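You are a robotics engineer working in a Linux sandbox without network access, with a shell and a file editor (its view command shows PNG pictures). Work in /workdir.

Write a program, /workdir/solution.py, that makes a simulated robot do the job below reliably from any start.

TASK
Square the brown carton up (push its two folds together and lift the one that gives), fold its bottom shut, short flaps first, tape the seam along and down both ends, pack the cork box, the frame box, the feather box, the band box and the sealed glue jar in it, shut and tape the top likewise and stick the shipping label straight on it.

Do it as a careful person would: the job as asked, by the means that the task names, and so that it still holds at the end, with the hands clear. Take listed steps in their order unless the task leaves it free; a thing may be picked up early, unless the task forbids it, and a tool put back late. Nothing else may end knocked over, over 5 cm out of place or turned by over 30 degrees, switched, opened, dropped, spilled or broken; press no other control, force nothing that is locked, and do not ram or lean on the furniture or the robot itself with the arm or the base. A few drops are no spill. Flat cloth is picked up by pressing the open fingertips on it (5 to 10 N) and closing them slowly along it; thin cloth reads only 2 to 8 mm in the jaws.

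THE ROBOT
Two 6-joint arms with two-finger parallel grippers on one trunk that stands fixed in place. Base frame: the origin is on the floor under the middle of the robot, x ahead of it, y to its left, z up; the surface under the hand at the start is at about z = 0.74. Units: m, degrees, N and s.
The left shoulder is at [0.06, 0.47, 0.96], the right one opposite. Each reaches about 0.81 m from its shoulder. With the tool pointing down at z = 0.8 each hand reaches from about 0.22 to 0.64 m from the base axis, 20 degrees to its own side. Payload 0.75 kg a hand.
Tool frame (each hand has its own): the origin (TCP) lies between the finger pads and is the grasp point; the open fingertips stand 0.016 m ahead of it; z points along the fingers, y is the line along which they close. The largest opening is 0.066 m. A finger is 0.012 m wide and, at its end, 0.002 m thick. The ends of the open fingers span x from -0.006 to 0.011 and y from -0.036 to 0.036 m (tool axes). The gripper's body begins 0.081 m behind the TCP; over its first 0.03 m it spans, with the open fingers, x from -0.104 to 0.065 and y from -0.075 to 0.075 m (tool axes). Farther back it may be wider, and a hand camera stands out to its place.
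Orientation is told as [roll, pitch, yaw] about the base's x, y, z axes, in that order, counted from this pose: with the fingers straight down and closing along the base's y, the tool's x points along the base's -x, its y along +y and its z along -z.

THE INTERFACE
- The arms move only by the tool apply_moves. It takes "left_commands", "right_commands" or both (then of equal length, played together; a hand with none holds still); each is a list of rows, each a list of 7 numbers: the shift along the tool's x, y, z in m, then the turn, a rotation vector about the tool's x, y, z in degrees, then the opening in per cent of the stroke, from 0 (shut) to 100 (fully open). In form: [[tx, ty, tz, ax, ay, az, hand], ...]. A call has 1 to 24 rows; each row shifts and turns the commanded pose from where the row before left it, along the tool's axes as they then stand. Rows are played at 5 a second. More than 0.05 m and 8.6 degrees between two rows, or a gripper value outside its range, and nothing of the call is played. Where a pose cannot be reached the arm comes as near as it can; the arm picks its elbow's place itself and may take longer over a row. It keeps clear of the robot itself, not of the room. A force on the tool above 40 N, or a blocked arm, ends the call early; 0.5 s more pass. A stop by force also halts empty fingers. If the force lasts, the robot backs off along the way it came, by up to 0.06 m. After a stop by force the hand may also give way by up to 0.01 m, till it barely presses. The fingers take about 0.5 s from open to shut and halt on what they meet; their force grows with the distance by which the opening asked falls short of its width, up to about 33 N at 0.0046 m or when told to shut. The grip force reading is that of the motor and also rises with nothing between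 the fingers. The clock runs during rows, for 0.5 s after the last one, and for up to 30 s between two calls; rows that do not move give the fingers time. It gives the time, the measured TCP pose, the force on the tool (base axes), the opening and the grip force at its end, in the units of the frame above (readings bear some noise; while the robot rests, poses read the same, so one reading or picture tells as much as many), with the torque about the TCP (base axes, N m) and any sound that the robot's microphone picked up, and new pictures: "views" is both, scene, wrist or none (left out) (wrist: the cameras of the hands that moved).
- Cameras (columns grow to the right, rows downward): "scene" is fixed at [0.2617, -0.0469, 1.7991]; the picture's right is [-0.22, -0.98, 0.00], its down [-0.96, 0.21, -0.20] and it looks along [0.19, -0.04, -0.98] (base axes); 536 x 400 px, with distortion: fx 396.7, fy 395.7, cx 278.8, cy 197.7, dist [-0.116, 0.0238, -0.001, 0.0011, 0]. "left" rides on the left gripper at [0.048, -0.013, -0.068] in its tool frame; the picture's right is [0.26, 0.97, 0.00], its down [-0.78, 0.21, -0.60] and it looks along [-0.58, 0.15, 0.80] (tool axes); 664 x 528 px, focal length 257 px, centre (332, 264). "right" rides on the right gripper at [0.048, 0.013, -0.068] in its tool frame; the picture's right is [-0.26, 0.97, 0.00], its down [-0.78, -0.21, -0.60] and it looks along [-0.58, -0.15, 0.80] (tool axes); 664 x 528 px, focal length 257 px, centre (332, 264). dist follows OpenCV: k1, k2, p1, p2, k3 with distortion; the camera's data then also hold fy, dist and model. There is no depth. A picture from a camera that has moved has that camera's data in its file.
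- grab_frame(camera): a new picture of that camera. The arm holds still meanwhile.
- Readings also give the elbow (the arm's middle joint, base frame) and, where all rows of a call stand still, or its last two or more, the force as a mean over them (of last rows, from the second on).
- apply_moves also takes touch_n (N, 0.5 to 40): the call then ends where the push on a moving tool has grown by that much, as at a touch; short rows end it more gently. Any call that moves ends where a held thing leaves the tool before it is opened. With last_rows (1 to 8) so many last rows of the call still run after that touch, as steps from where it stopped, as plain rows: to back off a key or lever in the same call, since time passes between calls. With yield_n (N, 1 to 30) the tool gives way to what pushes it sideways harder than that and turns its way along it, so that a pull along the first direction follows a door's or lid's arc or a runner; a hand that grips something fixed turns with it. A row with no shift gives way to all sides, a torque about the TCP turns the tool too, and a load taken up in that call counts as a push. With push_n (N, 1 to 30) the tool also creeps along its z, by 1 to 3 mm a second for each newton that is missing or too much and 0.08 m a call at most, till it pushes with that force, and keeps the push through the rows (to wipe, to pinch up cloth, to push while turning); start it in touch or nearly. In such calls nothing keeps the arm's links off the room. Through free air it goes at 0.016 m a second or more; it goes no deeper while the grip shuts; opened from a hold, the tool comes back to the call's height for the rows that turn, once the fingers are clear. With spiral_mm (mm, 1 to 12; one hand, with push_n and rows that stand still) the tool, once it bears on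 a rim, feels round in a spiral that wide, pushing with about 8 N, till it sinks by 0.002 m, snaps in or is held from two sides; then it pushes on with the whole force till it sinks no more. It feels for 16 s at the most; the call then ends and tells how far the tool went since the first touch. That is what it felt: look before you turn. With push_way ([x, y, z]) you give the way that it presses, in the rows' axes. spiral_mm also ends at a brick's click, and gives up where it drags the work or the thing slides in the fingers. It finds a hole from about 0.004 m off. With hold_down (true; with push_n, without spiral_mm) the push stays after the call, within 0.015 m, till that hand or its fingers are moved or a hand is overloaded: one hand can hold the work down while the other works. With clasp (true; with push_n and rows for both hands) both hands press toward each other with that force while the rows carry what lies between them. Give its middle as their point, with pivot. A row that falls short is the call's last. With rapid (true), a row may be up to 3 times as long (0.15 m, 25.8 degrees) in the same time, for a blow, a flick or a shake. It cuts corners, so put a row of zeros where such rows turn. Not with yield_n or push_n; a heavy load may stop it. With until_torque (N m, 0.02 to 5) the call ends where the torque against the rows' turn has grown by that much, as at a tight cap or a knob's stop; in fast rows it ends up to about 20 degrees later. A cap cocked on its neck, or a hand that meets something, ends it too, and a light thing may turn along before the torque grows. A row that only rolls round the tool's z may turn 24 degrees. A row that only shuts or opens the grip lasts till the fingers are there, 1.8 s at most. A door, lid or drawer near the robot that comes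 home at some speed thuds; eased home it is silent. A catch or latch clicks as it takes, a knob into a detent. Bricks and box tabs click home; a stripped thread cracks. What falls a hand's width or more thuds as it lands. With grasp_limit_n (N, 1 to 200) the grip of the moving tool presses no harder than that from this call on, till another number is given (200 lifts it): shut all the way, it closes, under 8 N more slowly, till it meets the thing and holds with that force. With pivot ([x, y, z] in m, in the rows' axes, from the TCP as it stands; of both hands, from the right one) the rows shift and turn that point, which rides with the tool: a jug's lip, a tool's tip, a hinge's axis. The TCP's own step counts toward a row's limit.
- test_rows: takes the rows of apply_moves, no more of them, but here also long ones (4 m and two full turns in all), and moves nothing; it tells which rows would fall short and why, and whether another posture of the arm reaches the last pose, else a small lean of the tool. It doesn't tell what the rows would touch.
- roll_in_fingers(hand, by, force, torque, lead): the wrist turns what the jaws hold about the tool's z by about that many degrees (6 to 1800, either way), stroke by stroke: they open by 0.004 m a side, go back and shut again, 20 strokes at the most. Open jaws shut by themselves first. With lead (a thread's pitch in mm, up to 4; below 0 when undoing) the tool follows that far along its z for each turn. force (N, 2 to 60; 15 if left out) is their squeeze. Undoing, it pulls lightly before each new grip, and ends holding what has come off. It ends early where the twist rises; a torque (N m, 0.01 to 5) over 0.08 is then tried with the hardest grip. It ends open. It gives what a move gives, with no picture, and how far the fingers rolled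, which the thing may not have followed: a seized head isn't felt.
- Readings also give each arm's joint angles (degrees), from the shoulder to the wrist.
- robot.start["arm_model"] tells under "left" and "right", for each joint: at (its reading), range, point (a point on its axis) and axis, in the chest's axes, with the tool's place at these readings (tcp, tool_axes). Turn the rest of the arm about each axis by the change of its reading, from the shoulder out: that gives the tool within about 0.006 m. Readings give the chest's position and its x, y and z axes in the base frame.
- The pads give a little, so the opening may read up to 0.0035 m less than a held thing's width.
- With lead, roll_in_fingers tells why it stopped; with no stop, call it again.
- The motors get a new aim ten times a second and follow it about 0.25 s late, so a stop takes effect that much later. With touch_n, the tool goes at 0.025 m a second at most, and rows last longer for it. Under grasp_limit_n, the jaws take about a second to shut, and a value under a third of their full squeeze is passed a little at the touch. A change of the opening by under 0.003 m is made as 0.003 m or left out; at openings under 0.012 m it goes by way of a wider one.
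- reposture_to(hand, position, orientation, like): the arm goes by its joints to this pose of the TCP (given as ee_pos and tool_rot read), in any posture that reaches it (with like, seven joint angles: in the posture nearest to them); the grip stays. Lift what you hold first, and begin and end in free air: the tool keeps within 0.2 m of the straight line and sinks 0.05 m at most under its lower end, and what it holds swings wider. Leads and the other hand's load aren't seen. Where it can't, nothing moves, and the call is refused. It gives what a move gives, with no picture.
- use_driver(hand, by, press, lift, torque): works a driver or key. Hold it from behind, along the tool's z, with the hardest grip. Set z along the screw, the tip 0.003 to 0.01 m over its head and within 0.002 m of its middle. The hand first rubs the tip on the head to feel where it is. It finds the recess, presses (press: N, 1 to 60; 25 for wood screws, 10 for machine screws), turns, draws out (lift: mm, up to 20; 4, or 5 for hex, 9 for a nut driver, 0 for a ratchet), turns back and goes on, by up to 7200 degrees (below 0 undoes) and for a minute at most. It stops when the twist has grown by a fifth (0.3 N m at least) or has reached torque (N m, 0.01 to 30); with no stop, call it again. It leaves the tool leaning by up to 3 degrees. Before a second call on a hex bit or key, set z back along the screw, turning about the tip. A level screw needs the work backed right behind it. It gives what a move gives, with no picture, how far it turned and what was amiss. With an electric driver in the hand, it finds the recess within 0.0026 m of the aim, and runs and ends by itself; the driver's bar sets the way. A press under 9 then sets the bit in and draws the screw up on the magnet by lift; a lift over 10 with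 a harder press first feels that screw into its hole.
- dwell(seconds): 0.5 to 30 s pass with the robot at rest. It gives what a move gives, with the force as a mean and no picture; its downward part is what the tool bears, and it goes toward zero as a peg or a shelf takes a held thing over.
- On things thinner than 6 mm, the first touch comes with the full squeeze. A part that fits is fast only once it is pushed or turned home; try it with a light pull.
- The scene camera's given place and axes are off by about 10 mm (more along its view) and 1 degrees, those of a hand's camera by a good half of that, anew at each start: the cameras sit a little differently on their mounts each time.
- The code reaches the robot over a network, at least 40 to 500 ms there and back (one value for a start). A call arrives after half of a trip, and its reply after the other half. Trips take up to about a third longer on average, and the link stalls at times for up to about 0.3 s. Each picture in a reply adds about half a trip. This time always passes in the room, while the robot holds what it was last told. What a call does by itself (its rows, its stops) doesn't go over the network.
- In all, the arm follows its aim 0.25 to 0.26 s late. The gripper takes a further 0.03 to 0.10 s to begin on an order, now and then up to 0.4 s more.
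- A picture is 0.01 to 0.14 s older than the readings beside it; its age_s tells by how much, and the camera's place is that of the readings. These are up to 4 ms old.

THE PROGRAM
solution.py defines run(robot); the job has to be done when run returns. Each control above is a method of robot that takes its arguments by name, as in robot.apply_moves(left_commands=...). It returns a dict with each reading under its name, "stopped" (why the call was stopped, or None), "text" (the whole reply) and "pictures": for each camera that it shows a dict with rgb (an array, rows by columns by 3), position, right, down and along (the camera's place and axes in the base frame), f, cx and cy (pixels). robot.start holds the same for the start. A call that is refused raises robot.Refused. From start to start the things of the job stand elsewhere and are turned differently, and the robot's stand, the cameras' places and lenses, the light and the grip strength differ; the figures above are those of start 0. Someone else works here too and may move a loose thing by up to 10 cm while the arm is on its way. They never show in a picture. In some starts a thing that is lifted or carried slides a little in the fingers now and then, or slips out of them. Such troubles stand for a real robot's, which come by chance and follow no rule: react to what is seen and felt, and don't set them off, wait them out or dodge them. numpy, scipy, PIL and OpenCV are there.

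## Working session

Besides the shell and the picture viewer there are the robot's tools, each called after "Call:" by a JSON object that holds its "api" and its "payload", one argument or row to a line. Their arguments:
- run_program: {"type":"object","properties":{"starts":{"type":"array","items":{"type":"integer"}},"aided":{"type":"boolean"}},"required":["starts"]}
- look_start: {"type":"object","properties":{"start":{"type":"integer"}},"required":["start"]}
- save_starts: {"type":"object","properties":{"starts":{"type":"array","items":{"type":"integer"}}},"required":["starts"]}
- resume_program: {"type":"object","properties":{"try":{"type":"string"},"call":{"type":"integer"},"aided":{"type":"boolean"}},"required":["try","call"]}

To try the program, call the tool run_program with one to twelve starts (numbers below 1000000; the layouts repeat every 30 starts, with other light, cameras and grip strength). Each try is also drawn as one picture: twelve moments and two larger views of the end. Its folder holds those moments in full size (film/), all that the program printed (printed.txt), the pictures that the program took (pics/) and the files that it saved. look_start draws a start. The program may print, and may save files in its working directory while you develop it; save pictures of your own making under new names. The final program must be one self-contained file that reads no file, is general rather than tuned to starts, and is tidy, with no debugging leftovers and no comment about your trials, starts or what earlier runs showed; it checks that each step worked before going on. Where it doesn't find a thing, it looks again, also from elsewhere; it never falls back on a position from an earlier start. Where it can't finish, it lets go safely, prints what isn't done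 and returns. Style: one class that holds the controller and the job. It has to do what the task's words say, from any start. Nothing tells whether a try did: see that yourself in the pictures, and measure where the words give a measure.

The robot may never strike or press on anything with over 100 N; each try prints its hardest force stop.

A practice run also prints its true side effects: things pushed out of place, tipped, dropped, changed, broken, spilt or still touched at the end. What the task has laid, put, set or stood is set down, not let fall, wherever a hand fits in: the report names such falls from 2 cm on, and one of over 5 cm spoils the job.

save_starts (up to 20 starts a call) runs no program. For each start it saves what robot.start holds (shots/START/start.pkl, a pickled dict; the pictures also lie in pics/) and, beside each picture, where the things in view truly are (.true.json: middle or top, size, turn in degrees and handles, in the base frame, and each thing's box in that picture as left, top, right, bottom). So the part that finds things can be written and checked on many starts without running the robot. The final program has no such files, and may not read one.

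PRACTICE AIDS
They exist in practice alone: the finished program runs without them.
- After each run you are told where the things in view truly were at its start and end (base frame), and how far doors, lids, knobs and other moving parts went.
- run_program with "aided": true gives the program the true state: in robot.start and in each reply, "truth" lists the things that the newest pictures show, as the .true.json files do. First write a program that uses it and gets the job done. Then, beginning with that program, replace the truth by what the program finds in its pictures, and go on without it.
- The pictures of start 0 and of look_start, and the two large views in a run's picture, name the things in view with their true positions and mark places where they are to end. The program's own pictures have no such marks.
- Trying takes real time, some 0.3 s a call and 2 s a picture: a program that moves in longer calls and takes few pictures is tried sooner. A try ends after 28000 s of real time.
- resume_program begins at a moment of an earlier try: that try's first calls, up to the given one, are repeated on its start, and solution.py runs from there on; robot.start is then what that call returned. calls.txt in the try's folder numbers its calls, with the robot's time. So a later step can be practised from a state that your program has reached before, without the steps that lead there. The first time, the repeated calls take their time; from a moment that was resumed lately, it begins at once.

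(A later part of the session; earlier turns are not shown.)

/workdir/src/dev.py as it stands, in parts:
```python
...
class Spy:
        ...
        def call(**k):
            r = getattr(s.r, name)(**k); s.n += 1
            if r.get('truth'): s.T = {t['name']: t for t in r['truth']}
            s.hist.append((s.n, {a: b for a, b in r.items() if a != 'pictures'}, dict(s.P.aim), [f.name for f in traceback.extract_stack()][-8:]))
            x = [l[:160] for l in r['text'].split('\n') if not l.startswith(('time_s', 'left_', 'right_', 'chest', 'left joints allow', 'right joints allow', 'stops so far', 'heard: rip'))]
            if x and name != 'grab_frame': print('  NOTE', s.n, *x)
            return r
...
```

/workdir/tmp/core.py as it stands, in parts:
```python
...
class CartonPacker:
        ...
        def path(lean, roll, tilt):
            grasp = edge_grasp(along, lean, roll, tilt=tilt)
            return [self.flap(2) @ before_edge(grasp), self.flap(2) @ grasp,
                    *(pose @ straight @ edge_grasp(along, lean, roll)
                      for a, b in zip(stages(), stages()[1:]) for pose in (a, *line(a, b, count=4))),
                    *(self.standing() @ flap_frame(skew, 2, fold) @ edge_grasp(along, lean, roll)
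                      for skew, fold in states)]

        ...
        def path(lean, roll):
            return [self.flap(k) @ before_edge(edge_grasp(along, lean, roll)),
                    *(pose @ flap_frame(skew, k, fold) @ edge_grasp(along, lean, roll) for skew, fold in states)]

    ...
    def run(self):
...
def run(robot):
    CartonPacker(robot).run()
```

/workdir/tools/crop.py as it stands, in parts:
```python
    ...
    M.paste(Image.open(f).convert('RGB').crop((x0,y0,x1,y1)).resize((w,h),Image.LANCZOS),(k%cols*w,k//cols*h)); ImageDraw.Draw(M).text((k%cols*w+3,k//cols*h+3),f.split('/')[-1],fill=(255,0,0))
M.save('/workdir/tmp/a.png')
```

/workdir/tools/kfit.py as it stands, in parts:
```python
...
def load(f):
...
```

Call:
{"api": "run_program", "payload": {
  "starts": [100,101,102,103,104,105,106,107,108,109],
  "aided": false
}}

```text
start 100: the program ran to its end; ended at 1801 s after 779 calls; force stops 0; side effects: none; picture: runs/113_start100/film.png
truly, at the start (base frame, m): brown carton middle [0.416, -0.167, 0.742], turned -86.0 degrees; cork box middle [0.355, 0.126, 0.753], turned -147.0 degrees; brown carton inside top [0.372, -0.171, 0.819], turned -86.0 degrees; frame box middle [0.477, 0.074, 0.76], turned -26.0 degrees; feather box middle [0.342, 0.014, 0.755], turned -4.0 degrees; band box middle [0.461, 0.192, 0.754], turned 15.0 degrees; sealed glue jar middle [0.641, 0.237, 0.759], turned 19.0 degrees; shipping label middle [0.581, 0.022, 0.815], turned -89.0 degrees; brown carton front bottom flap middle [0.328, -0.174, 0.742], turned to -0.0 degrees (shut 90.0, open 0.0); brown carton left bottom flap middle [0.329, -0.144, 0.748], turned to 0.0 degrees (shut 90.0, open 0.0); brown carton back bottom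 flap middle [0.339, -0.324, 0.751], turned to 0.0 degrees (shut 90.0, open 0.0); brown carton left wall middle [0.414, -0.137, 0.748], turned to 2.0 degrees (shut 90.0, open 0.0); brown carton back wall middle [0.428, -0.317, 0.751], turned to 178.0 degrees (shut 90.0, open 0.0); brown carton left top flap middle [0.499, -0.131, 0.748], turned to 0.0 degrees (shut 90.0, open 0.0); brown carton front top flap middle [0.505, -0.16, 0.742], turned to -0.0 degrees (shut 90.0, open 0.0); brown carton back top flap middle [0.516, -0.31, 0.751], turned to 0.0 degrees (shut 90.0, open 0.0)
truly, at the end (base frame, m): brown carton middle [0.43, -0.07, 0.792], turned -40.0 degrees; shipping label middle [0.405, -0.108, 0.845], turned -130.0 degrees; glued skirt middle [0.355, -0.758, 0.781], turned 90.0 degrees; glued skirt middle [0.445, -0.758, 0.781], turned 90.0 degrees; glued skirt middle [0.4, -0.842, 0.781], turned 90.0 degrees; glued skirt middle [0.535, -0.758, 0.781], turned 90.0 degrees; red tape gun middle [0.563, -0.603, 0.769], turned 11.0 degrees; glued skirt middle [0.49, -0.842, 0.781], turned 90.0 degrees; blank cork middle [0.335, -0.934, 0.757], turned -90.0 degrees
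truly, parts that move: brown carton front bottom flap turns from 90 (shut) to 0 (open) degrees: -0 at the start, -27.8 to 90.4 on the way, 90.1 at the end; brown carton left bottom flap turns from 90 (shut) to 0 (open) degrees: 0 at the start, -0.6 to 151 on the way, 89.7 at the end; brown carton back bottom flap turns from 90 (shut) to 0 (open) degrees: 0 at the start, -26 to 90.3 on the way, 90 at the end; brown carton left wall turns from 90 (shut) to 0 (open) degrees: 2 at the start, 2 to 135 on the way, 88 at the end; brown carton back wall turns from 90 (shut) to 0 (open) degrees: 178 at the start, 45 to 178 on the way, 92 at the end; brown carton left top flap turns from 90 (shut) to 0 (open) degrees: 0 at the start, 0 to 148.3 on the way, 90.5 at the end; brown carton front top flap turns from 90 (shut) to 0 (open) degrees: -0 at the start, -54.1 to 90.4 on the way, 90.4 at the end; brown carton back top flap turns from 90 (shut) to 0 (open) degrees: 0 at the start, -56.6 to 90.3 on the way, 90.2 at the end
The carton is packed, taped and labelled.

start 101: the program ran to its end; ended at 2079 s after 827 calls; force stops 0; side effects: none; picture: runs/113_start101/film.png
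truly, at the start (base frame, m): brown carton middle [0.418, -0.068, 0.742], turned -90.0 degrees; cork box middle [0.434, 0.119, 0.753], turned -174.0 degrees; brown carton inside top [0.373, -0.068, 0.818], turned -90.0 degrees; frame box middle [0.458, 0.207, 0.76], turned 165.0 degrees; feather box middle [0.346, 0.287, 0.755], turned -107.0 degrees; band box middle [0.479, 0.324, 0.754], turned -73.0 degrees; sealed glue jar middle [0.613, 0.325, 0.759], turned 22.0 degrees; shipping label middle [0.621, 0.2, 0.815], turned -74.0 degrees; brown carton left bottom flap middle [0.333, -0.038, 0.748], turned to 0.0 degrees (shut 90.0, open 0.0); brown carton front bottom flap middle [0.329, -0.068, 0.742], turned to 0.0 degrees (shut 90.0, open 0.0); brown carton left wall middle [0.418, -0.038, 0.748], turned to 2.0 degrees (shut 90.0, open 0.0); brown carton back bottom flap middle [0.329, -0.218, 0.751], turned to 0.0 degrees (shut 90.0, open 0.0); brown carton back wall middle [0.418, -0.218, 0.751], turned to 178.0 degrees (shut 90.0, open 0.0); brown carton left top flap middle [0.503, -0.038, 0.748], turned to 0.0 degrees (shut 90.0, open 0.0); brown carton front top flap middle [0.507, -0.068, 0.742], turned to 0.0 degrees (shut 90.0, open 0.0); brown carton back top flap middle [0.507, -0.218, 0.751], turned to 0.0 degrees (shut 90.0, open 0.0)
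truly, at the end (base frame, m): brown carton middle [0.436, -0.072, 0.792], turned -38.0 degrees; shipping label middle [0.416, -0.109, 0.845], turned -129.0 degrees; glued skirt middle [0.355, -0.658, 0.781], turned 90.0 degrees; glued skirt middle [0.445, -0.658, 0.781], turned 90.0 degrees; glued skirt middle [0.4, -0.742, 0.781], turned 90.0 degrees; glued skirt middle [0.49, -0.742, 0.781], turned 90.0 degrees; glued skirt middle [0.535, -0.658, 0.781], turned 90.0 degrees; blank cork middle [0.335, -0.834, 0.757], turned -90.0 degrees; blank cork middle [0.335, -0.882, 0.757], turned -90.0 degrees; red tape gun middle [0.48, -0.393, 0.769], turned 22.0 degrees
truly, parts that move: brown carton left bottom flap turns from 90 (shut) to 0 (open) degrees: 0 at the start, -5.4 to 154 on the way, 89.7 at the end; brown carton front bottom flap turns from 90 (shut) to 0 (open) degrees: 0 at the start, -25.8 to 90.4 on the way, 90 at the end; brown carton left wall turns from 90 (shut) to 0 (open) degrees: 2 at the start, 2 to 135 on the way, 87.8 at the end; brown carton back bottom flap turns from 90 (shut) to 0 (open) degrees: 0 at the start, -23.8 to 90.5 on the way, 90 at the end; brown carton back wall turns from 90 (shut) to 0 (open) degrees: 178 at the start, 45 to 178 on the way, 92.2 at the end; brown carton left top flap turns from 90 (shut) to 0 (open) degrees: 0 at the start, 0 to 142.7 on the way, 90 at the end; brown carton front top flap turns from 90 (shut) to 0 (open) degrees: 0 at the start, -49.6 to 90.4 on the way, 90.3 at the end; brown carton back top flap turns from 90 (shut) to 0 (open) degrees: 0 at the start, -52.6 to 90.3 on the way, 90.1 at the end
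Mishap: a pose is out of reach.
The carton is packed, taped and labelled.

start 102: the program ran to its end; ended at 1836 s after 802 calls; force stops 0; side effects: none; picture: runs/113_start102/film.png
truly, at the start (base frame, m): brown carton middle [0.517, -0.237, 0.742], turned -96.0 degrees; cork box middle [0.331, -0.028, 0.753], turned -124.0 degrees; brown carton inside top [0.472, -0.233, 0.819], turned -96.0 degrees; frame box middle [0.476, -0.012, 0.76], turned -116.0 degrees; feather box middle [0.335, 0.118, 0.755], turned -107.0 degrees; band box middle [0.479, 0.093, 0.754], turned 0.0 degrees; sealed glue jar middle [0.417, 0.189, 0.759], turned 98.0 degrees; shipping label middle [0.593, 0.008, 0.815], turned -96.0 degrees; brown carton front bottom flap middle [0.428, -0.228, 0.742], turned to -0.0 degrees (shut 90.0, open 0.0); brown carton left bottom flap middle [0.435, -0.199, 0.748], turned to 0.0 degrees (shut 90.0, open 0.0); brown carton back bottom flap middle [0.413, -0.377, 0.751], turned to 0.0 degrees (shut 90.0, open 0.0); label feeder middle [0.619, 0.005, 0.777], turned -96.0 degrees; brown carton left wall middle [0.52, -0.207, 0.748], turned to 2.0 degrees (shut 90.0, open 0.0); brown carton back wall middle [0.502, -0.386, 0.751], turned to 178.0 degrees (shut 90.0, open 0.0); brown carton left top flap middle [0.604, -0.216, 0.748], turned to 0.0 degrees (shut 90.0, open 0.0); brown carton front top flap middle [0.605, -0.246, 0.742], turned to -0.0 degrees (shut 90.0, open 0.0)
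truly, at the end (base frame, m): brown carton middle [0.435, -0.074, 0.792], turned -41.0 degrees; shipping label middle [0.409, -0.112, 0.845], turned -131.0 degrees; glued skirt middle [0.355, -0.808, 0.781], turned 90.0 degrees; glued skirt middle [0.445, -0.808, 0.781], turned 90.0 degrees; red tape gun middle [0.518, -0.639, 0.769], turned 14.0 degrees; glued skirt middle [0.4, -0.892, 0.781], turned 90.0 degrees; glued skirt middle [0.535, -0.808, 0.781], turned 90.0 degrees; glued skirt middle [0.49, -0.892, 0.781], turned 90.0 degrees
truly, parts that move: brown carton front bottom flap turns from 90 (shut) to 0 (open) degrees: -0 at the start, -26.7 to 90.6 on the way, 90.2 at the end; brown carton left bottom flap turns from 90 (shut) to 0 (open) degrees: 0 at the start, 0 to 155.5 on the way, 89.7 at the end; brown carton back bottom flap turns from 90 (shut) to 0 (open) degrees: 0 at the start, -27 to 90.5 on the way, 90 at the end; brown carton left wall turns from 90 (shut) to 0 (open) degrees: 2 at the start, 2 to 135 on the way, 88 at the end; brown carton back wall turns from 90 (shut) to 0 (open) degrees: 178 at the start, 45 to 178 on the way, 92 at the end; brown carton left top flap turns from 90 (shut) to 0 (open) degrees: 0 at the start, 0 to 147.4 on the way, 90.1 at the end; brown carton front top flap turns from 90 (shut) to 0 (open) degrees: -0 at the start, -54.5 to 90.4 on the way, 90.3 at the end; brown carton back top flap turns from 90 (shut) to 0 (open) degrees: 0 at the start, -55.9 to 90.4 on the way, 90.2 at the end
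The carton is packed, taped and labelled.

start 103: the program ran to its end; ended at 1964 s after 797 calls; force stops 0; side effects: none; picture: runs/113_start103/film.png
truly, at the start (base frame, m): brown carton middle [0.389, -0.169, 0.742], turned -68.0 degrees; cork box middle [0.409, 0.05, 0.753], turned 140.0 degrees; brown carton inside top [0.348, -0.185, 0.818], turned -68.0 degrees; frame box middle [0.42, 0.166, 0.76], turned 126.0 degrees; feather box middle [0.315, 0.196, 0.755], turned -92.0 degrees; band box middle [0.515, 0.183, 0.754], turned 170.0 degrees; sealed glue jar middle [0.661, 0.188, 0.759], turned -61.0 degrees; shipping label middle [0.584, 0.059, 0.815], turned -101.0 degrees; brown carton left wall middle [0.378, -0.141, 0.748], turned to 2.0 degrees (shut 90.0, open 0.0); brown carton left bottom flap middle [0.299, -0.173, 0.748], turned to 0.0 degrees (shut 90.0, open 0.0); brown carton front bottom flap middle [0.307, -0.202, 0.742], turned to 0.0 degrees (shut 90.0, open 0.0); brown carton left top flap middle [0.457, -0.109, 0.748], turned to 0.0 degrees (shut 90.0, open 0.0); label feeder middle [0.609, 0.055, 0.777], turned -101.0 degrees; brown carton front top flap middle [0.472, -0.135, 0.742], turned to 0.0 degrees (shut 90.0, open 0.0); brown carton back wall middle [0.446, -0.308, 0.751], turned to 178.0 degrees (shut 90.0, open 0.0); brown carton back bottom flap middle [0.363, -0.341, 0.751], turned to 0.0 degrees (shut 90.0, open 0.0)
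truly, at the end (base frame, m): shipping label middle [0.408, -0.108, 0.845], turned -131.0 degrees; glued skirt middle [0.355, -0.758, 0.781], turned 90.0 degrees; glued skirt middle [0.445, -0.758, 0.781], turned 90.0 degrees; glued skirt middle [0.4, -0.842, 0.781], turned 90.0 degrees; glued skirt middle [0.535, -0.758, 0.781], turned 90.0 degrees; red tape gun middle [0.526, -0.501, 0.769], turned 21.0 degrees; glued skirt middle [0.49, -0.842, 0.781], turned 90.0 degrees; blank cork middle [0.335, -0.934, 0.757], turned -90.0 degrees
truly, parts that move: brown carton left wall turns from 90 (shut) to 0 (open) degrees: 2 at the start, 2 to 135 on the way, 88.8 at the end; brown carton left bottom flap turns from 90 (shut) to 0 (open) degrees: 0 at the start, 0 to 153.3 on the way, 89.7 at the end; brown carton front bottom flap turns from 90 (shut) to 0 (open) degrees: 0 at the start, -27.3 to 90.4 on the way, 90.1 at the end; brown carton left top flap turns from 90 (shut) to 0 (open) degrees: 0 at the start, 0 to 147.7 on the way, 90.4 at the end; brown carton front top flap turns from 90 (shut) to 0 (open) degrees: 0 at the start, -51.9 to 90.4 on the way, 90.4 at the end; brown carton back wall turns from 90 (shut) to 0 (open) degrees: 178 at the start, 45 to 178 on the way, 91.2 at the end; brown carton back bottom flap turns from 90 (shut) to 0 (open) degrees: 0 at the start, -22.8 to 90.4 on the way, 90 at the end; brown carton back top flap turns from 90 (shut) to 0 (open) degrees: 0 at the start, -55.4 to 90.4 on the way, 90.2 at the end
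The carton is packed, taped and labelled.

start 104: the program ran to its end; ended at 2005 s after 801 calls; force stops 0; side effects: none; picture: runs/113_start104/film.png
truly, at the start (base frame, m): brown carton middle [0.399, -0.072, 0.742], turned -61.0 degrees; cork box middle [0.319, 0.207, 0.753], turned -61.0 degrees; brown carton inside top [0.36, -0.093, 0.819], turned -61.0 degrees; frame box middle [0.48, 0.174, 0.76], turned 112.0 degrees; feather box middle [0.338, 0.339, 0.755], turned -30.0 degrees; band box middle [0.533, 0.287, 0.754], turned 102.0 degrees; sealed glue jar middle [0.63, 0.299, 0.759], turned 28.0 degrees; shipping label middle [0.601, 0.145, 0.815], turned -87.0 degrees; brown carton left bottom flap middle [0.31, -0.087, 0.748], turned to 0.0 degrees (shut 90.0, open 0.0); brown carton front bottom flap middle [0.321, -0.115, 0.742], turned to -0.0 degrees (shut 90.0, open 0.0); brown carton left wall middle [0.385, -0.045, 0.748], turned to 2.0 degrees (shut 90.0, open 0.0); brown carton back bottom flap middle [0.394, -0.246, 0.751], turned to 0.0 degrees (shut 90.0, open 0.0); brown carton left top flap middle [0.459, -0.004, 0.748], turned to 0.0 degrees (shut 90.0, open 0.0); brown carton back wall middle [0.472, -0.203, 0.751], turned to 178.0 degrees (shut 90.0, open 0.0); brown carton front top flap middle [0.477, -0.029, 0.742], turned to -0.0 degrees (shut 90.0, open 0.0); brown carton back top flap middle [0.549, -0.16, 0.751], turned to 0.0 degrees (shut 90.0, open 0.0)
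truly, at the end (base frame, m): brown carton middle [0.444, -0.073, 0.792], turned -41.0 degrees; shipping label middle [0.413, -0.108, 0.845], turned -132.0 degrees; glued skirt middle [0.355, -0.658, 0.781], turned 90.0 degrees; glued skirt middle [0.445, -0.658, 0.781], turned 90.0 degrees; glued skirt middle [0.4, -0.742, 0.781], turned 90.0 degrees; glued skirt middle [0.49, -0.742, 0.781], turned 90.0 degrees; glued skirt middle [0.535, -0.658, 0.781], turned 90.0 degrees; blank cork middle [0.335, -0.834, 0.757], turned -90.0 degrees; red tape gun middle [0.512, -0.443, 0.769], turned -11.0 degrees; blank cork middle [0.335, -0.882, 0.757], turned -90.0 degrees
truly, parts that move: brown carton left bottom flap turns from 90 (shut) to 0 (open) degrees: 0 at the start, 0 to 152.4 on the way, 89.7 at the end; brown carton front bottom flap turns from 90 (shut) to 0 (open) degrees: -0 at the start, -28.3 to 90.5 on the way, 90 at the end; brown carton left wall turns from 90 (shut) to 0 (open) degrees: 2 at the start, 2 to 135 on the way, 90.4 at the end; brown carton back bottom flap turns from 90 (shut) to 0 (open) degrees: 0 at the start, -25.5 to 90.4 on the way, 90 at the end; brown carton left top flap turns from 90 (shut) to 0 (open) degrees: 0 at the start, 0 to 152.2 on the way, 92.1 at the end; brown carton back wall turns from 90 (shut) to 0 (open) degrees: 178 at the start, 45 to 178 on the way, 89.6 at the end; brown carton front top flap turns from 90 (shut) to 0 (open) degrees: -0 at the start, -52.7 to 90.5 on the way, 90.5 at the end; brown carton back top flap turns from 90 (shut) to 0 (open) degrees: 0 at the start, -55.4 to 90.4 on the way, 90.3 at the end
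The carton is packed, taped and labelled.

start 105: the program ran to its end; ended at 1801 s after 794 calls; force stops 0; side effects: none; picture: runs/113_start105/film.png
truly, at the start (base frame, m): brown carton middle [0.501, -0.216, 0.742], turned -78.0 degrees; cork box middle [0.399, 0.009, 0.753], turned 63.0 degrees; brown carton inside top [0.458, -0.225, 0.818], turned -78.0 degrees; frame box middle [0.516, 0.007, 0.76], turned -82.0 degrees; feather box middle [0.366, 0.134, 0.755], turned -48.0 degrees; band box middle [0.465, 0.191, 0.754], turned 111.0 degrees; sealed glue jar middle [0.578, 0.212, 0.759], turned -71.0 degrees; shipping label middle [0.603, 0.091, 0.815], turned -94.0 degrees; label feeder middle [0.629, 0.089, 0.777], turned -94.0 degrees; brown carton left bottom flap middle [0.412, -0.204, 0.748], turned to 0.0 degrees (shut 90.0, open 0.0); brown carton front bottom flap middle [0.415, -0.234, 0.742], turned to 0.0 degrees (shut 90.0, open 0.0); brown carton left wall middle [0.495, -0.186, 0.748], turned to 2.0 degrees (shut 90.0, open 0.0); brown carton back bottom flap middle [0.445, -0.381, 0.751], turned to 0.0 degrees (shut 90.0, open 0.0); brown carton left top flap middle [0.578, -0.169, 0.748], turned to 0.0 degrees (shut 90.0, open 0.0); brown carton front top flap middle [0.588, -0.198, 0.742], turned to 0.0 degrees (shut 90.0, open 0.0); brown carton back wall middle [0.532, -0.362, 0.751], turned to 178.0 degrees (shut 90.0, open 0.0)
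truly, at the end (base frame, m): brown carton middle [0.441, -0.076, 0.792], turned -40.0 degrees; shipping label middle [0.413, -0.113, 0.845], turned -130.0 degrees; glued skirt middle [0.405, -0.808, 0.781], turned 90.0 degrees; glued skirt middle [0.495, -0.808, 0.781], turned 90.0 degrees; red tape gun middle [0.551, -0.646, 0.769], turned 7.0 degrees; glued skirt middle [0.45, -0.892, 0.781], turned 90.0 degrees; glued skirt middle [0.585, -0.808, 0.781], turned 90.0 degrees
truly, parts that move: brown carton left bottom flap turns from 90 (shut) to 0 (open) degrees: 0 at the start, 0 to 156 on the way, 89.7 at the end; brown carton front bottom flap turns from 90 (shut) to 0 (open) degrees: 0 at the start, -26.3 to 90.6 on the way, 90.2 at the end; brown carton left wall turns from 90 (shut) to 0 (open) degrees: 2 at the start, 2 to 135 on the way, 88.7 at the end; brown carton back bottom flap turns from 90 (shut) to 0 (open) degrees: 0 at the start, -26.7 to 90.6 on the way, 90 at the end; brown carton left top flap turns from 90 (shut) to 0 (open) degrees: 0 at the start, 0 to 152.4 on the way, 90.8 at the end; brown carton front top flap turns from 90 (shut) to 0 (open) degrees: 0 at the start, -55.1 to 90.4 on the way, 90.4 at the end; brown carton back wall turns from 90 (shut) to 0 (open) degrees: 178 at the start, 45 to 178 on the way, 91.3 at the end; brown carton back top flap turns from 90 (shut) to 0 (open) degrees: 0 at the start, -55.9 to 90.4 on the way, 90.2 at the end
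The carton is packed, taped and labelled.

start 106: the program ran to its end; ended at 2546 s after 1113 calls; force stops 0; side effects: none; picture: runs/113_start106/film.png
truly, at the start (base frame, m): brown carton middle [0.398, -0.148, 0.742], turned -65.0 degrees; cork box middle [0.343, 0.097, 0.753], turned 100.0 degrees; brown carton inside top [0.358, -0.167, 0.819], turned -65.0 degrees; frame box middle [0.472, 0.141, 0.76], turned 45.0 degrees; feather box middle [0.322, 0.312, 0.755], turned 36.0 degrees; band box middle [0.371, 0.203, 0.754], turned 107.0 degrees; sealed glue jar middle [0.576, 0.349, 0.759], turned 58.0 degrees; shipping label middle [0.59, 0.176, 0.815], turned -97.0 degrees; brown carton left bottom flap middle [0.309, -0.157, 0.748], turned to 0.0 degrees (shut 90.0, open 0.0); brown carton left wall middle [0.385, -0.121, 0.748], turned to 2.0 degrees (shut 90.0, open 0.0); brown carton front bottom flap middle [0.318, -0.186, 0.742], turned to -0.0 degrees (shut 90.0, open 0.0); label feeder middle [0.616, 0.173, 0.777], turned -97.0 degrees; brown carton left top flap middle [0.462, -0.085, 0.748], turned to 0.0 degrees (shut 90.0, open 0.0); brown carton front top flap middle [0.479, -0.111, 0.742], turned to -0.0 degrees (shut 90.0, open 0.0); brown carton back bottom flap middle [0.381, -0.322, 0.751], turned to 0.0 degrees (shut 90.0, open 0.0); brown carton back wall middle [0.462, -0.284, 0.751], turned to 178.0 degrees (shut 90.0, open 0.0)
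truly, at the end (base frame, m): brown carton middle [0.441, -0.073, 0.792], turned -41.0 degrees; glued skirt middle [0.355, -0.658, 0.781], turned 90.0 degrees; glued skirt middle [0.445, -0.658, 0.781], turned 90.0 degrees; glued skirt middle [0.4, -0.742, 0.781], turned 90.0 degrees; red tape gun middle [0.48, -0.512, 0.769], turned -22.0 degrees; glued skirt middle [0.49, -0.742, 0.781], turned 90.0 degrees; glued skirt middle [0.535, -0.658, 0.781], turned 90.0 degrees; blank cork middle [0.335, -0.834, 0.757], turned -90.0 degrees; blank cork middle [0.335, -0.882, 0.757], turned -90.0 degrees
truly, parts that move: brown carton left bottom flap turns from 90 (shut) to 0 (open) degrees: 0 at the start, 0 to 151.9 on the way, 89.7 at the end; brown carton left wall turns from 90 (shut) to 0 (open) degrees: 2 at the start, 2 to 135 on the way, 88 at the end; brown carton front bottom flap turns from 90 (shut) to 0 (open) degrees: -0 at the start, -28.6 to 90.4 on the way, 90.1 at the end; brown carton left top flap turns from 90 (shut) to 0 (open) degrees: 0 at the start, 0 to 146.4 on the way, 90.1 at the end; brown carton front top flap turns from 90 (shut) to 0 (open) degrees: -0 at the start, -54.1 to 90.4 on the way, 90.3 at the end; brown carton back bottom flap turns from 90 (shut) to 0 (open) degrees: 0 at the start, -22.1 to 90.4 on the way, 90 at the end; brown carton back wall turns from 90 (shut) to 0 (open) degrees: 178 at the start, 45 to 178 on the way, 92 at the end; brown carton right bottom flap turns from 90 (shut) to 0 (open) degrees: -0 at the start, -13.1 to 148.3 on the way, 89.7 at the end
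Mishap: the tape gun has slid in the fingers.
Mishap: the label does not lie straight on the carton.
Mishap: the label does not lie straight on the carton.
Mishap: the label does not lie straight on the carton.
Mishap: the label does not lie straight on the carton.
Mishap: the label does not lie straight on the carton.
Gave up, because the label does not lie straight on the carton. Not done: rub the label down.

start 107: the program ran to its end; ended at 1374 s after 519 calls; force stops 0; side effects: none; picture: runs/113_start107/film.png
truly, at the start (base frame, m): brown carton middle [0.461, -0.116, 0.742], turned -70.0 degrees; cork box middle [0.434, 0.066, 0.753], turned 18.0 degrees; brown carton inside top [0.419, -0.131, 0.819], turned -70.0 degrees; frame box middle [0.502, 0.197, 0.76], turned -180.0 degrees; feather box middle [0.39, 0.246, 0.755], turned 103.0 degrees; band box middle [0.501, 0.303, 0.754], turned -159.0 degrees; sealed glue jar middle [0.559, 0.069, 0.759], turned 98.0 degrees; shipping label middle [0.616, 0.181, 0.815], turned -80.0 degrees; brown carton left bottom flap middle [0.37, -0.117, 0.748], turned to 0.0 degrees (shut 90.0, open 0.0); brown carton front bottom flap middle [0.377, -0.147, 0.742], turned to -0.0 degrees (shut 90.0, open 0.0); brown carton left wall middle [0.45, -0.087, 0.748], turned to 2.0 degrees (shut 90.0, open 0.0); brown carton back bottom flap middle [0.429, -0.287, 0.751], turned to 0.0 degrees (shut 90.0, open 0.0); brown carton left top flap middle [0.53, -0.058, 0.748], turned to 0.0 degrees (shut 90.0, open 0.0); brown carton front top flap middle [0.544, -0.085, 0.742], turned to -0.0 degrees (shut 90.0, open 0.0); brown carton back wall middle [0.513, -0.256, 0.751], turned to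 178.0 degrees (shut 90.0, open 0.0); brown carton right bottom flap middle [0.443, -0.314, 0.744], turned to -0.0 degrees (shut 90.0, open 0.0)
truly, at the end (base frame, m): brown carton middle [0.43, -0.082, 0.866], turned 139.0 degrees; cork box middle [0.434, 0.066, 0.753], turned 18.0 degrees; brown carton inside top [0.379, -0.14, 0.911], turned 139.0 degrees; frame box middle [0.502, 0.197, 0.76], turned -180.0 degrees; band box middle [0.501, 0.303, 0.754], turned -159.0 degrees; sealed glue jar middle [0.559, 0.069, 0.759], turned 98.0 degrees; shipping label middle [0.616, 0.181, 0.815], turned -80.0 degrees; glued skirt middle [0.405, -0.708, 0.781], turned 90.0 degrees; glued skirt middle [0.495, -0.708, 0.781], turned 90.0 degrees; red tape gun middle [0.536, -0.485, 0.769], turned -4.0 degrees; glued skirt middle [0.585, -0.708, 0.781], turned 90.0 degrees; glued skirt middle [0.54, -0.792, 0.781], turned 90.0 degrees; blank cork middle [0.385, -0.884, 0.757], turned -90.0 degrees; brown carton back bottom flap middle [0.324, -0.202, 0.955], turned to -10.0 degrees (shut 90.0, open 0.0); blank cork middle [0.385, -0.932, 0.757], turned -90.0 degrees; brown carton back wall middle [0.328, -0.197, 0.866], turned to 90.2 degrees (shut 90.0, open 0.0)
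truly, parts that move: brown carton left bottom flap turns from 90 (shut) to 0 (open) degrees: 0 at the start, 0 to 160.2 on the way, 96.8 at the end; brown carton front bottom flap turns from 90 (shut) to 0 (open) degrees: -0 at the start, -25.2 to 2.4 on the way, -8.6 at the end; brown carton left wall turns from 90 (shut) to 0 (open) degrees: 2 at the start, 2 to 135 on the way, 89.8 at the end; brown carton back bottom flap turns from 90 (shut) to 0 (open) degrees: 0 at the start, -23.1 to 1.3 on the way, -10 at the end; brown carton left top flap turns from 90 (shut) to 0 (open) degrees: 0 at the start, 0 to 0 on the way, 0 at the end; brown carton front top flap turns from 90 (shut) to 0 (open) degrees: -0 at the start, -0.5 to 3.3 on the way, 0.3 at the end; brown carton back wall turns from 90 (shut) to 0 (open) degrees: 178 at the start, 45 to 178 on the way, 90.2 at the end; brown carton right bottom flap turns from 90 (shut) to 0 (open) degrees: -0 at the start, -11.2 to 148.6 on the way, 88.2 at the end
Mishap: the short flaps do not stay down.
Mishap: the short flaps do not stay down.
Mishap: the short flaps do not stay down.
Mishap: the short flaps do not stay down.
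Mishap: the short flaps do not stay down.
Gave up, because the short flaps do not stay down. Not done: fold the short bottom flaps, shut and tape the bottom, turn the carton over, pack the cork box, pack the feather box, pack the band box, pack the glue jar, pack the frame box, fold the short top flaps, shut and tape the top, lay the label on, rub the label down.

start 108: the program ran to its end; ended at 1925 s after 855 calls; force stops 0; side effects: none; picture: runs/113_start108/film.png
truly, at the start (base frame, m): brown carton middle [0.395, -0.103, 0.742], turned -82.0 degrees; cork box middle [0.434, 0.211, 0.753], turned 157.0 degrees; brown carton inside top [0.351, -0.11, 0.818], turned -82.0 degrees; frame box middle [0.396, 0.093, 0.76], turned -118.0 degrees; feather box middle [0.329, 0.315, 0.755], turned -69.0 degrees; band box middle [0.3, 0.165, 0.754], turned 79.0 degrees; sealed glue jar middle [0.539, 0.311, 0.759], turned -180.0 degrees; shipping label middle [0.613, 0.198, 0.815], turned -94.0 degrees; brown carton left bottom flap middle [0.306, -0.086, 0.748], turned to 0.0 degrees (shut 90.0, open 0.0); brown carton front bottom flap middle [0.307, -0.116, 0.742], turned to 0.0 degrees (shut 90.0, open 0.0); brown carton left wall middle [0.39, -0.074, 0.748], turned to 2.0 degrees (shut 90.0, open 0.0); brown carton back bottom flap middle [0.328, -0.264, 0.751], turned to 0.0 degrees (shut 90.0, open 0.0); brown carton left top flap middle [0.475, -0.062, 0.748], turned to 0.0 degrees (shut 90.0, open 0.0); brown carton back wall middle [0.416, -0.252, 0.751], turned to 178.0 degrees (shut 90.0, open 0.0); brown carton front top flap middle [0.483, -0.091, 0.742], turned to 0.0 degrees (shut 90.0, open 0.0); brown carton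 back top flap middle [0.504, -0.239, 0.751], turned to 0.0 degrees (shut 90.0, open 0.0)
truly, at the end (base frame, m): brown carton middle [0.429, -0.07, 0.792], turned -39.0 degrees; shipping label middle [0.404, -0.106, 0.845], turned -129.0 degrees; glued skirt middle [0.355, -0.658, 0.781], turned 90.0 degrees; glued skirt middle [0.445, -0.658, 0.781], turned 90.0 degrees; glued skirt middle [0.4, -0.742, 0.781], turned 90.0 degrees; glued skirt middle [0.49, -0.742, 0.781], turned 90.0 degrees; glued skirt middle [0.535, -0.658, 0.781], turned 90.0 degrees; red tape gun middle [0.506, -0.496, 0.769], turned 9.0 degrees; blank cork middle [0.335, -0.834, 0.757], turned -90.0 degrees; blank cork middle [0.335, -0.882, 0.757], turned -90.0 degrees
truly, parts that move: brown carton left bottom flap turns from 90 (shut) to 0 (open) degrees: 0 at the start, -0.2 to 149.6 on the way, 89.7 at the end; brown carton front bottom flap turns from 90 (shut) to 0 (open) degrees: 0 at the start, -27.8 to 90.4 on the way, 90.1 at the end; brown carton left wall turns from 90 (shut) to 0 (open) degrees: 2 at the start, 2 to 135 on the way, 88.5 at the end; brown carton back bottom flap turns from 90 (shut) to 0 (open) degrees: 0 at the start, -25.3 to 90.4 on the way, 90 at the end; brown carton left top flap turns from 90 (shut) to 0 (open) degrees: 0 at the start, 0 to 152.4 on the way, 92.5 at the end; brown carton back wall turns from 90 (shut) to 0 (open) degrees: 178 at the start, 45 to 178 on the way, 91.5 at the end; brown carton front top flap turns from 90 (shut) to 0 (open) degrees: 0 at the start, -52.9 to 90.4 on the way, 90.4 at the end; brown carton back top flap turns from 90 (shut) to 0 (open) degrees: 0 at the start, -57.3 to 90.4 on the way, 90.3 at the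 end
Mishap: the left hand does not get hold of the flap.
The carton is packed, taped and labelled.

start 109: the program ran to its end; ended at 1722 s after 748 calls; force stops 0; side effects: none; picture: runs/113_start109/film.png
truly, at the start (base frame, m): brown carton middle [0.502, -0.1, 0.742], turned -92.0 degrees; cork box middle [0.358, 0.085, 0.753], turned 60.0 degrees; brown carton inside top [0.457, -0.099, 0.819], turned -92.0 degrees; frame box middle [0.492, 0.194, 0.76], turned -75.0 degrees; feather box middle [0.337, 0.353, 0.755], turned 19.0 degrees; band box middle [0.542, 0.35, 0.754], turned -38.0 degrees; sealed glue jar middle [0.36, 0.245, 0.759], turned 150.0 degrees; shipping label middle [0.599, 0.192, 0.815], turned -106.0 degrees; brown carton left bottom flap middle [0.418, -0.067, 0.748], turned to 0.0 degrees (shut 90.0, open 0.0); brown carton front bottom flap middle [0.413, -0.097, 0.742], turned to -0.0 degrees (shut 90.0, open 0.0); brown carton back bottom flap middle [0.408, -0.247, 0.751], turned to 0.0 degrees (shut 90.0, open 0.0); brown carton left wall middle [0.503, -0.07, 0.748], turned to 2.0 degrees (shut 90.0, open 0.0); brown carton back wall middle [0.497, -0.25, 0.751], turned to 178.0 degrees (shut 90.0, open 0.0); brown carton left top flap middle [0.587, -0.073, 0.748], turned to 0.0 degrees (shut 90.0, open 0.0); brown carton front top flap middle [0.59, -0.103, 0.742], turned to -0.0 degrees (shut 90.0, open 0.0); brown carton back top flap middle [0.586, -0.253, 0.751], turned to 0.0 degrees (shut 90.0, open 0.0)
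truly, at the end (base frame, m): brown carton middle [0.432, -0.069, 0.792], turned -40.0 degrees; shipping label middle [0.406, -0.108, 0.845], turned -130.0 degrees; glued skirt middle [0.355, -0.658, 0.781], turned 90.0 degrees; glued skirt middle [0.445, -0.658, 0.781], turned 90.0 degrees; glued skirt middle [0.4, -0.742, 0.781], turned 90.0 degrees; glued skirt middle [0.49, -0.742, 0.781], turned 90.0 degrees; glued skirt middle [0.535, -0.658, 0.781], turned 90.0 degrees; blank cork middle [0.335, -0.834, 0.757], turned -90.0 degrees; red tape gun middle [0.476, -0.418, 0.769], turned -8.0 degrees; blank cork middle [0.335, -0.882, 0.757], turned -90.0 degrees
truly, parts that move: brown carton left bottom flap turns from 90 (shut) to 0 (open) degrees: 0 at the start, 0 to 154.4 on the way, 89.7 at the end; brown carton front bottom flap turns from 90 (shut) to 0 (open) degrees: -0 at the start, -27.2 to 90.5 on the way, 90.2 at the end; brown carton back bottom flap turns from 90 (shut) to 0 (open) degrees: 0 at the start, -26.2 to 90.5 on the way, 90 at the end; brown carton left wall turns from 90 (shut) to 0 (open) degrees: 2 at the start, 2 to 135 on the way, 88.2 at the end; brown carton back wall turns from 90 (shut) to 0 (open) degrees: 178 at the start, 45 to 178 on the way, 91.8 at the end; brown carton left top flap turns from 90 (shut) to 0 (open) degrees: 0 at the start, 0 to 148.4 on the way, 90.5 at the end; brown carton front top flap turns from 90 (shut) to 0 (open) degrees: -0 at the start, -52.8 to 90.4 on the way, 90.4 at the end; brown carton back top flap turns from 90 (shut) to 0 (open) degrees: 0 at the start, -56.3 to 90.3 on the way, 90.2 at the end
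The carton is packed, taped and labelled.
```

View /workdir/runs/113_start106/film.png

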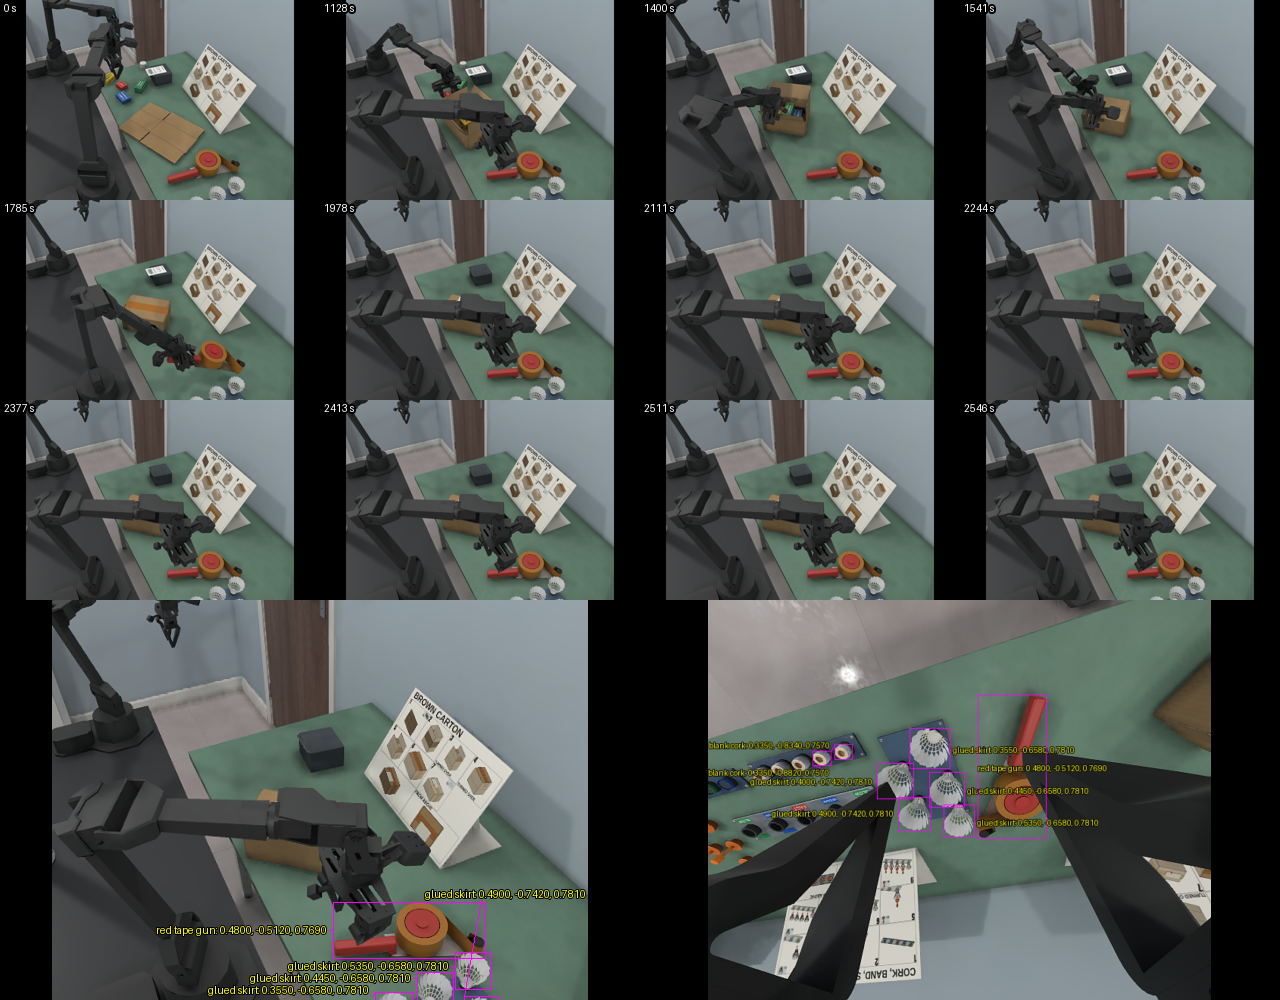

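```bash
cd /workdir; cp solution.py old/final_113.py; ls runs/113_start106 runs/113_start107; ls runs/113_start106/pics | wc -l; ls runs/113_start106/pics | tail -8; ls runs/113_start107/pics | wc -l; du -sh runs/113_start106; df -h . | tail -1
```

```text
runs/113_start106:
calls.txt
film
film.png
pics
printed.txt
solution.py

runs/113_start107:
calls.txt
film
film.png
pics
printed.txt
solution.py
702
976_left.json
976_left.png
979_right.json
979_right.png
982_right.json
982_right.png
984_scene.json
984_scene.png
406
132M	runs/113_start106
/dev/vda        252G  9.4G   72G  12% /
```

```bash
cd /workdir && ls runs/113_start106/pics/*.png | xargs -n1 basename | sort -n | awk -F_ '$1>790 && $1<900' | tr '\n' ' '; cat > tools/up.py <<'E'
"""up.py run call[slr]... : pictures of a clean run"""
import sys,re,glob,os,cv2,numpy as np
S=int(os.environ.get('S',300)); ims=[]
for a in sys.argv[1:]:
    if ':' in a: run,a=a.split(':')
    n,c=re.match(r'(-?\d+)(\w*)',a).groups()
    for cam in ('scene','left','right'):
        if cam[0] in (c or 'slr'):
            fs=sorted(glob.glob(f'/workdir/runs/{run}/pics/*_{cam}.png'),key=lambda f:int(os.path.basename(f).split('_')[0]))
            fs=[fs[int(n)]] if int(n)<0 else [f for f in fs if int(os.path.basename(f).split('_')[0])==int(n)]
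            for f in fs:
                im=cv2.imread(f)
                if cam=='scene' and not os.environ.get('WIDE'): im=im[100:320,170:445]
                im=cv2.resize(im,(S*5//4,S),interpolation=cv2.INTER_AREA if len(im)>S else cv2.INTER_CUBIC)
                cv2.putText(im,run.split('start')[1]+':'+os.path.basename(f)[:-4],(3,14),0,.45,(0,255,255),1); ims.append(im)
C=min(len(ims),int(os.environ.get('C',1500//(S*5//4)))); ims+=[0*ims[0]]*(-len(ims)%C)
cv2.imwrite('/workdir/tmp/a.png',np.vstack([np.hstack(ims[i:i+C]) for i in range(0,len(ims),C)]))
E
```

```text
806_right.png 806_scene.png 812_right.png 812_scene.png 818_left.png 818_right.png 818_scene.png 819_scene.png 824_scene.png 826_left.png 829_left.png 832_right.png 835_right.png 839_left.png 839_scene.png 849_right.png 849_scene.png 851_right.png 851_scene.png 894_scene.png 895_scene.png 897_left.png 
```

```bash
cd /workdir && python3 tools/up.py 113_start106:818s 839sl 851sr 895s 984s 979r
```

```text
(no output)
```

View /workdir/tmp/a.png

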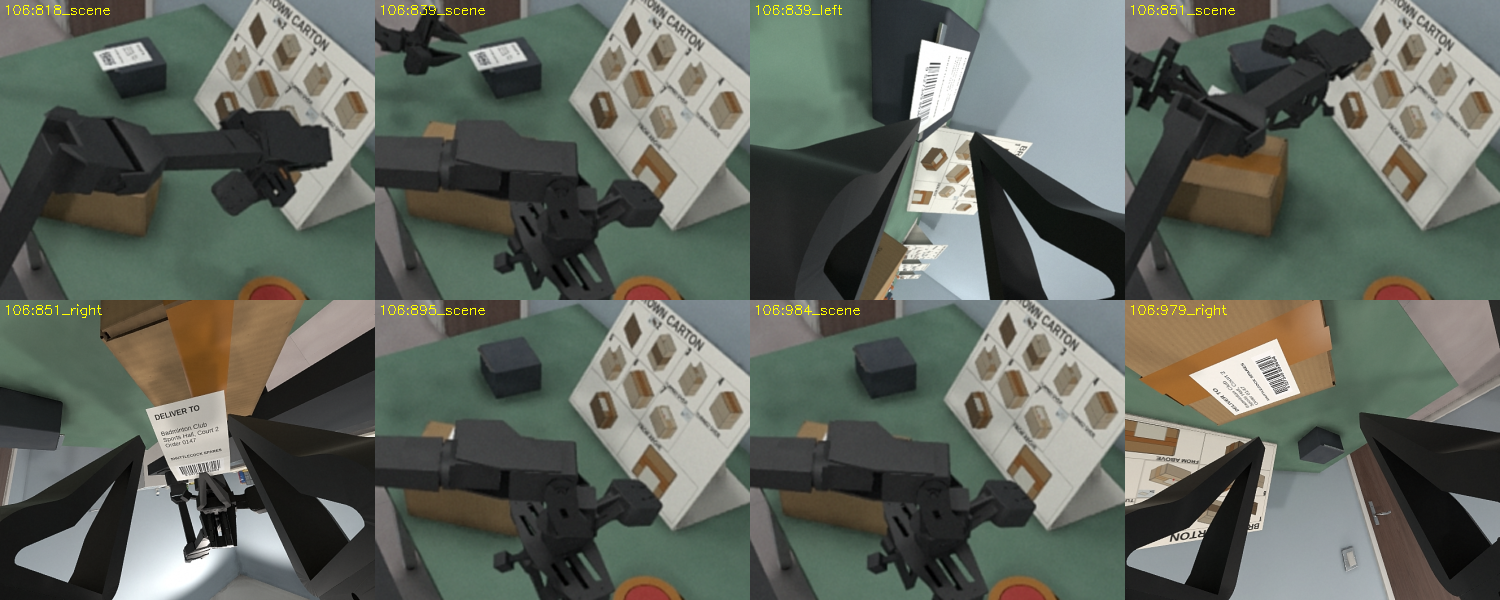

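```bash
cd /workdir && ls shots | sort -n | tr '\n' ' '; echo; python3 - <<'E'
import json,glob,os,re
import numpy as np
seen={}
for f in glob.glob('shots/*/pics/*scene.json')+glob.glob('runs/11*/pics/00*scene.json'):
    st=int(re.findall(r'(\d+)/pics',f)[0]); j=json.load(open(f)); seen[st]=j
print(list(j.keys()))
for st in sorted(seen):
    j=seen[st]; p=j.get('position') or j.get('pos')
    if abs(p[1])>0.25 or st>=100 or p[2]<1.6: print(st,np.round(p,2),j.get('along'),j.get('f'),j.get('width'))
print(len(seen))
E
ls runs/113_start107/pics/*.png | xargs -n1 basename | sort -n | awk -F_ '$1>100 && $1<260' | tr '\n' ' ' | sed 's/.png//g;s/_scene/s/g;s/_left/l/g;s/_right/r/g'
```

```text
0 1 2 3 4 5 6 7 8 9 10 11 12 13 14 15 16 17 18 19 20 21 22 23 24 25 26 27 28 29 
['position', 'right', 'down', 'along', 'f', 'cx', 'cy', 'fy', 'dist', 'model', 'age_s']
1 [0.12 0.42 1.95] [0.2256, -0.4369, -0.8707] 477.8 None
5 [ 0.32 -0.29  1.75] [0.1961, 0.2, -0.96] 450.2 None
11 [ 0.17 -0.35  2.12] [0.2377, 0.2178, -0.9466] 493.8 None
19 [ 0.07 -0.27  2.06] [0.3076, 0.1945, -0.9314] 493.8 None
20 [ 0.31 -0.29  1.75] [0.1802, 0.223, -0.958] 460.1 None
21 [0.04 0.73 1.73] [0.304, -0.513, -0.8028] 361.1 None
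23 [ 0.29 -0.34  1.76] [0.2148, 0.1743, -0.961] 465.2 None
25 [ 0.28 -0.26  1.81] [0.1833, 0.1071, -0.9772] 456.4 None
34 [ 0.4  -0.34  1.73] [0.1597, 0.227, -0.9607] 462.8 None
35 [ 0.34 -0.31  1.74] [0.1847, 0.2213, -0.9576] 445.1 None
37 [ 0.29 -0.27  1.75] [0.2383, 0.236, -0.9421] 445.0 None
38 [-0.23  0.51  1.66] [0.6451, -0.3517, -0.6784] 359.0 None
45 [0.35 0.47 1.88] [0.1016, -0.4727, -0.8753] 493.8 None
47 [ 0.24 -0.62  1.49] [0.2891, 0.6287, -0.7219] 399.1 None
49 [ 0.29 -0.3   1.73] [0.2224, 0.2797, -0.9339] 466.1 None
51 [ 0.05 -0.44  2.05] [0.3074, 0.2423, -0.9202] 493.8 None
72 [-0.14 -1.13  2.06] [0.364, 0.5495, -0.752] 493.8 None
100 [-0.17  0.91  2.  ] [0.4115, -0.5017, -0.7609] 493.8 None
101 [ 0.22 -0.15  1.81] [0.1994, 0.0696, -0.9774] 464.3 None
102 [ 0.19 -0.14  1.75] [0.2991, -0.0091, -0.9542] 493.8 None
103 [ 0.24 -0.29  1.8 ] [0.1889, 0.1461, -0.9711] 414.6 None
104 [0.13 0.21 1.74] [0.3182, -0.2252, -0.9209] 381.1 None
105 [ 0.32 -0.21  1.74] [0.221, 0.1083, -0.9692] 493.8 None
106 [ 0.07 -0.96  1.66] [0.3375, 0.6789, -0.6521] 493.8 None
107 [ 0.44 -0.75  1.37] [0.0143, 0.7813, -0.624] 380.0 None
108 [0.35 0.28 1.72] [0.0366, -0.262, -0.9644] 393.4 None
109 [0.24 0.01 1.78] [0.2224, 0.0024, -0.975] 493.8 None
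67
102r 102s 111r 111s 114s 118l 118r 118s 126l 126r 126s 133l 133s 146r 146s 150r 150s 164l 164s 177l 177r 177s 182r 182s 183r 183s 187r 187s 193l 193s 203l 203r 203s 207l 207s 212r 212s 223l 223r 223s 228l 228s 233r 233s 245l 245r 245s 250l 250s 255r 255s 
```

```bash
cd /workdir && WIDE=1 python3 tools/up.py 113_start107:114s 203 223 245s
```

```text
(no output)
```

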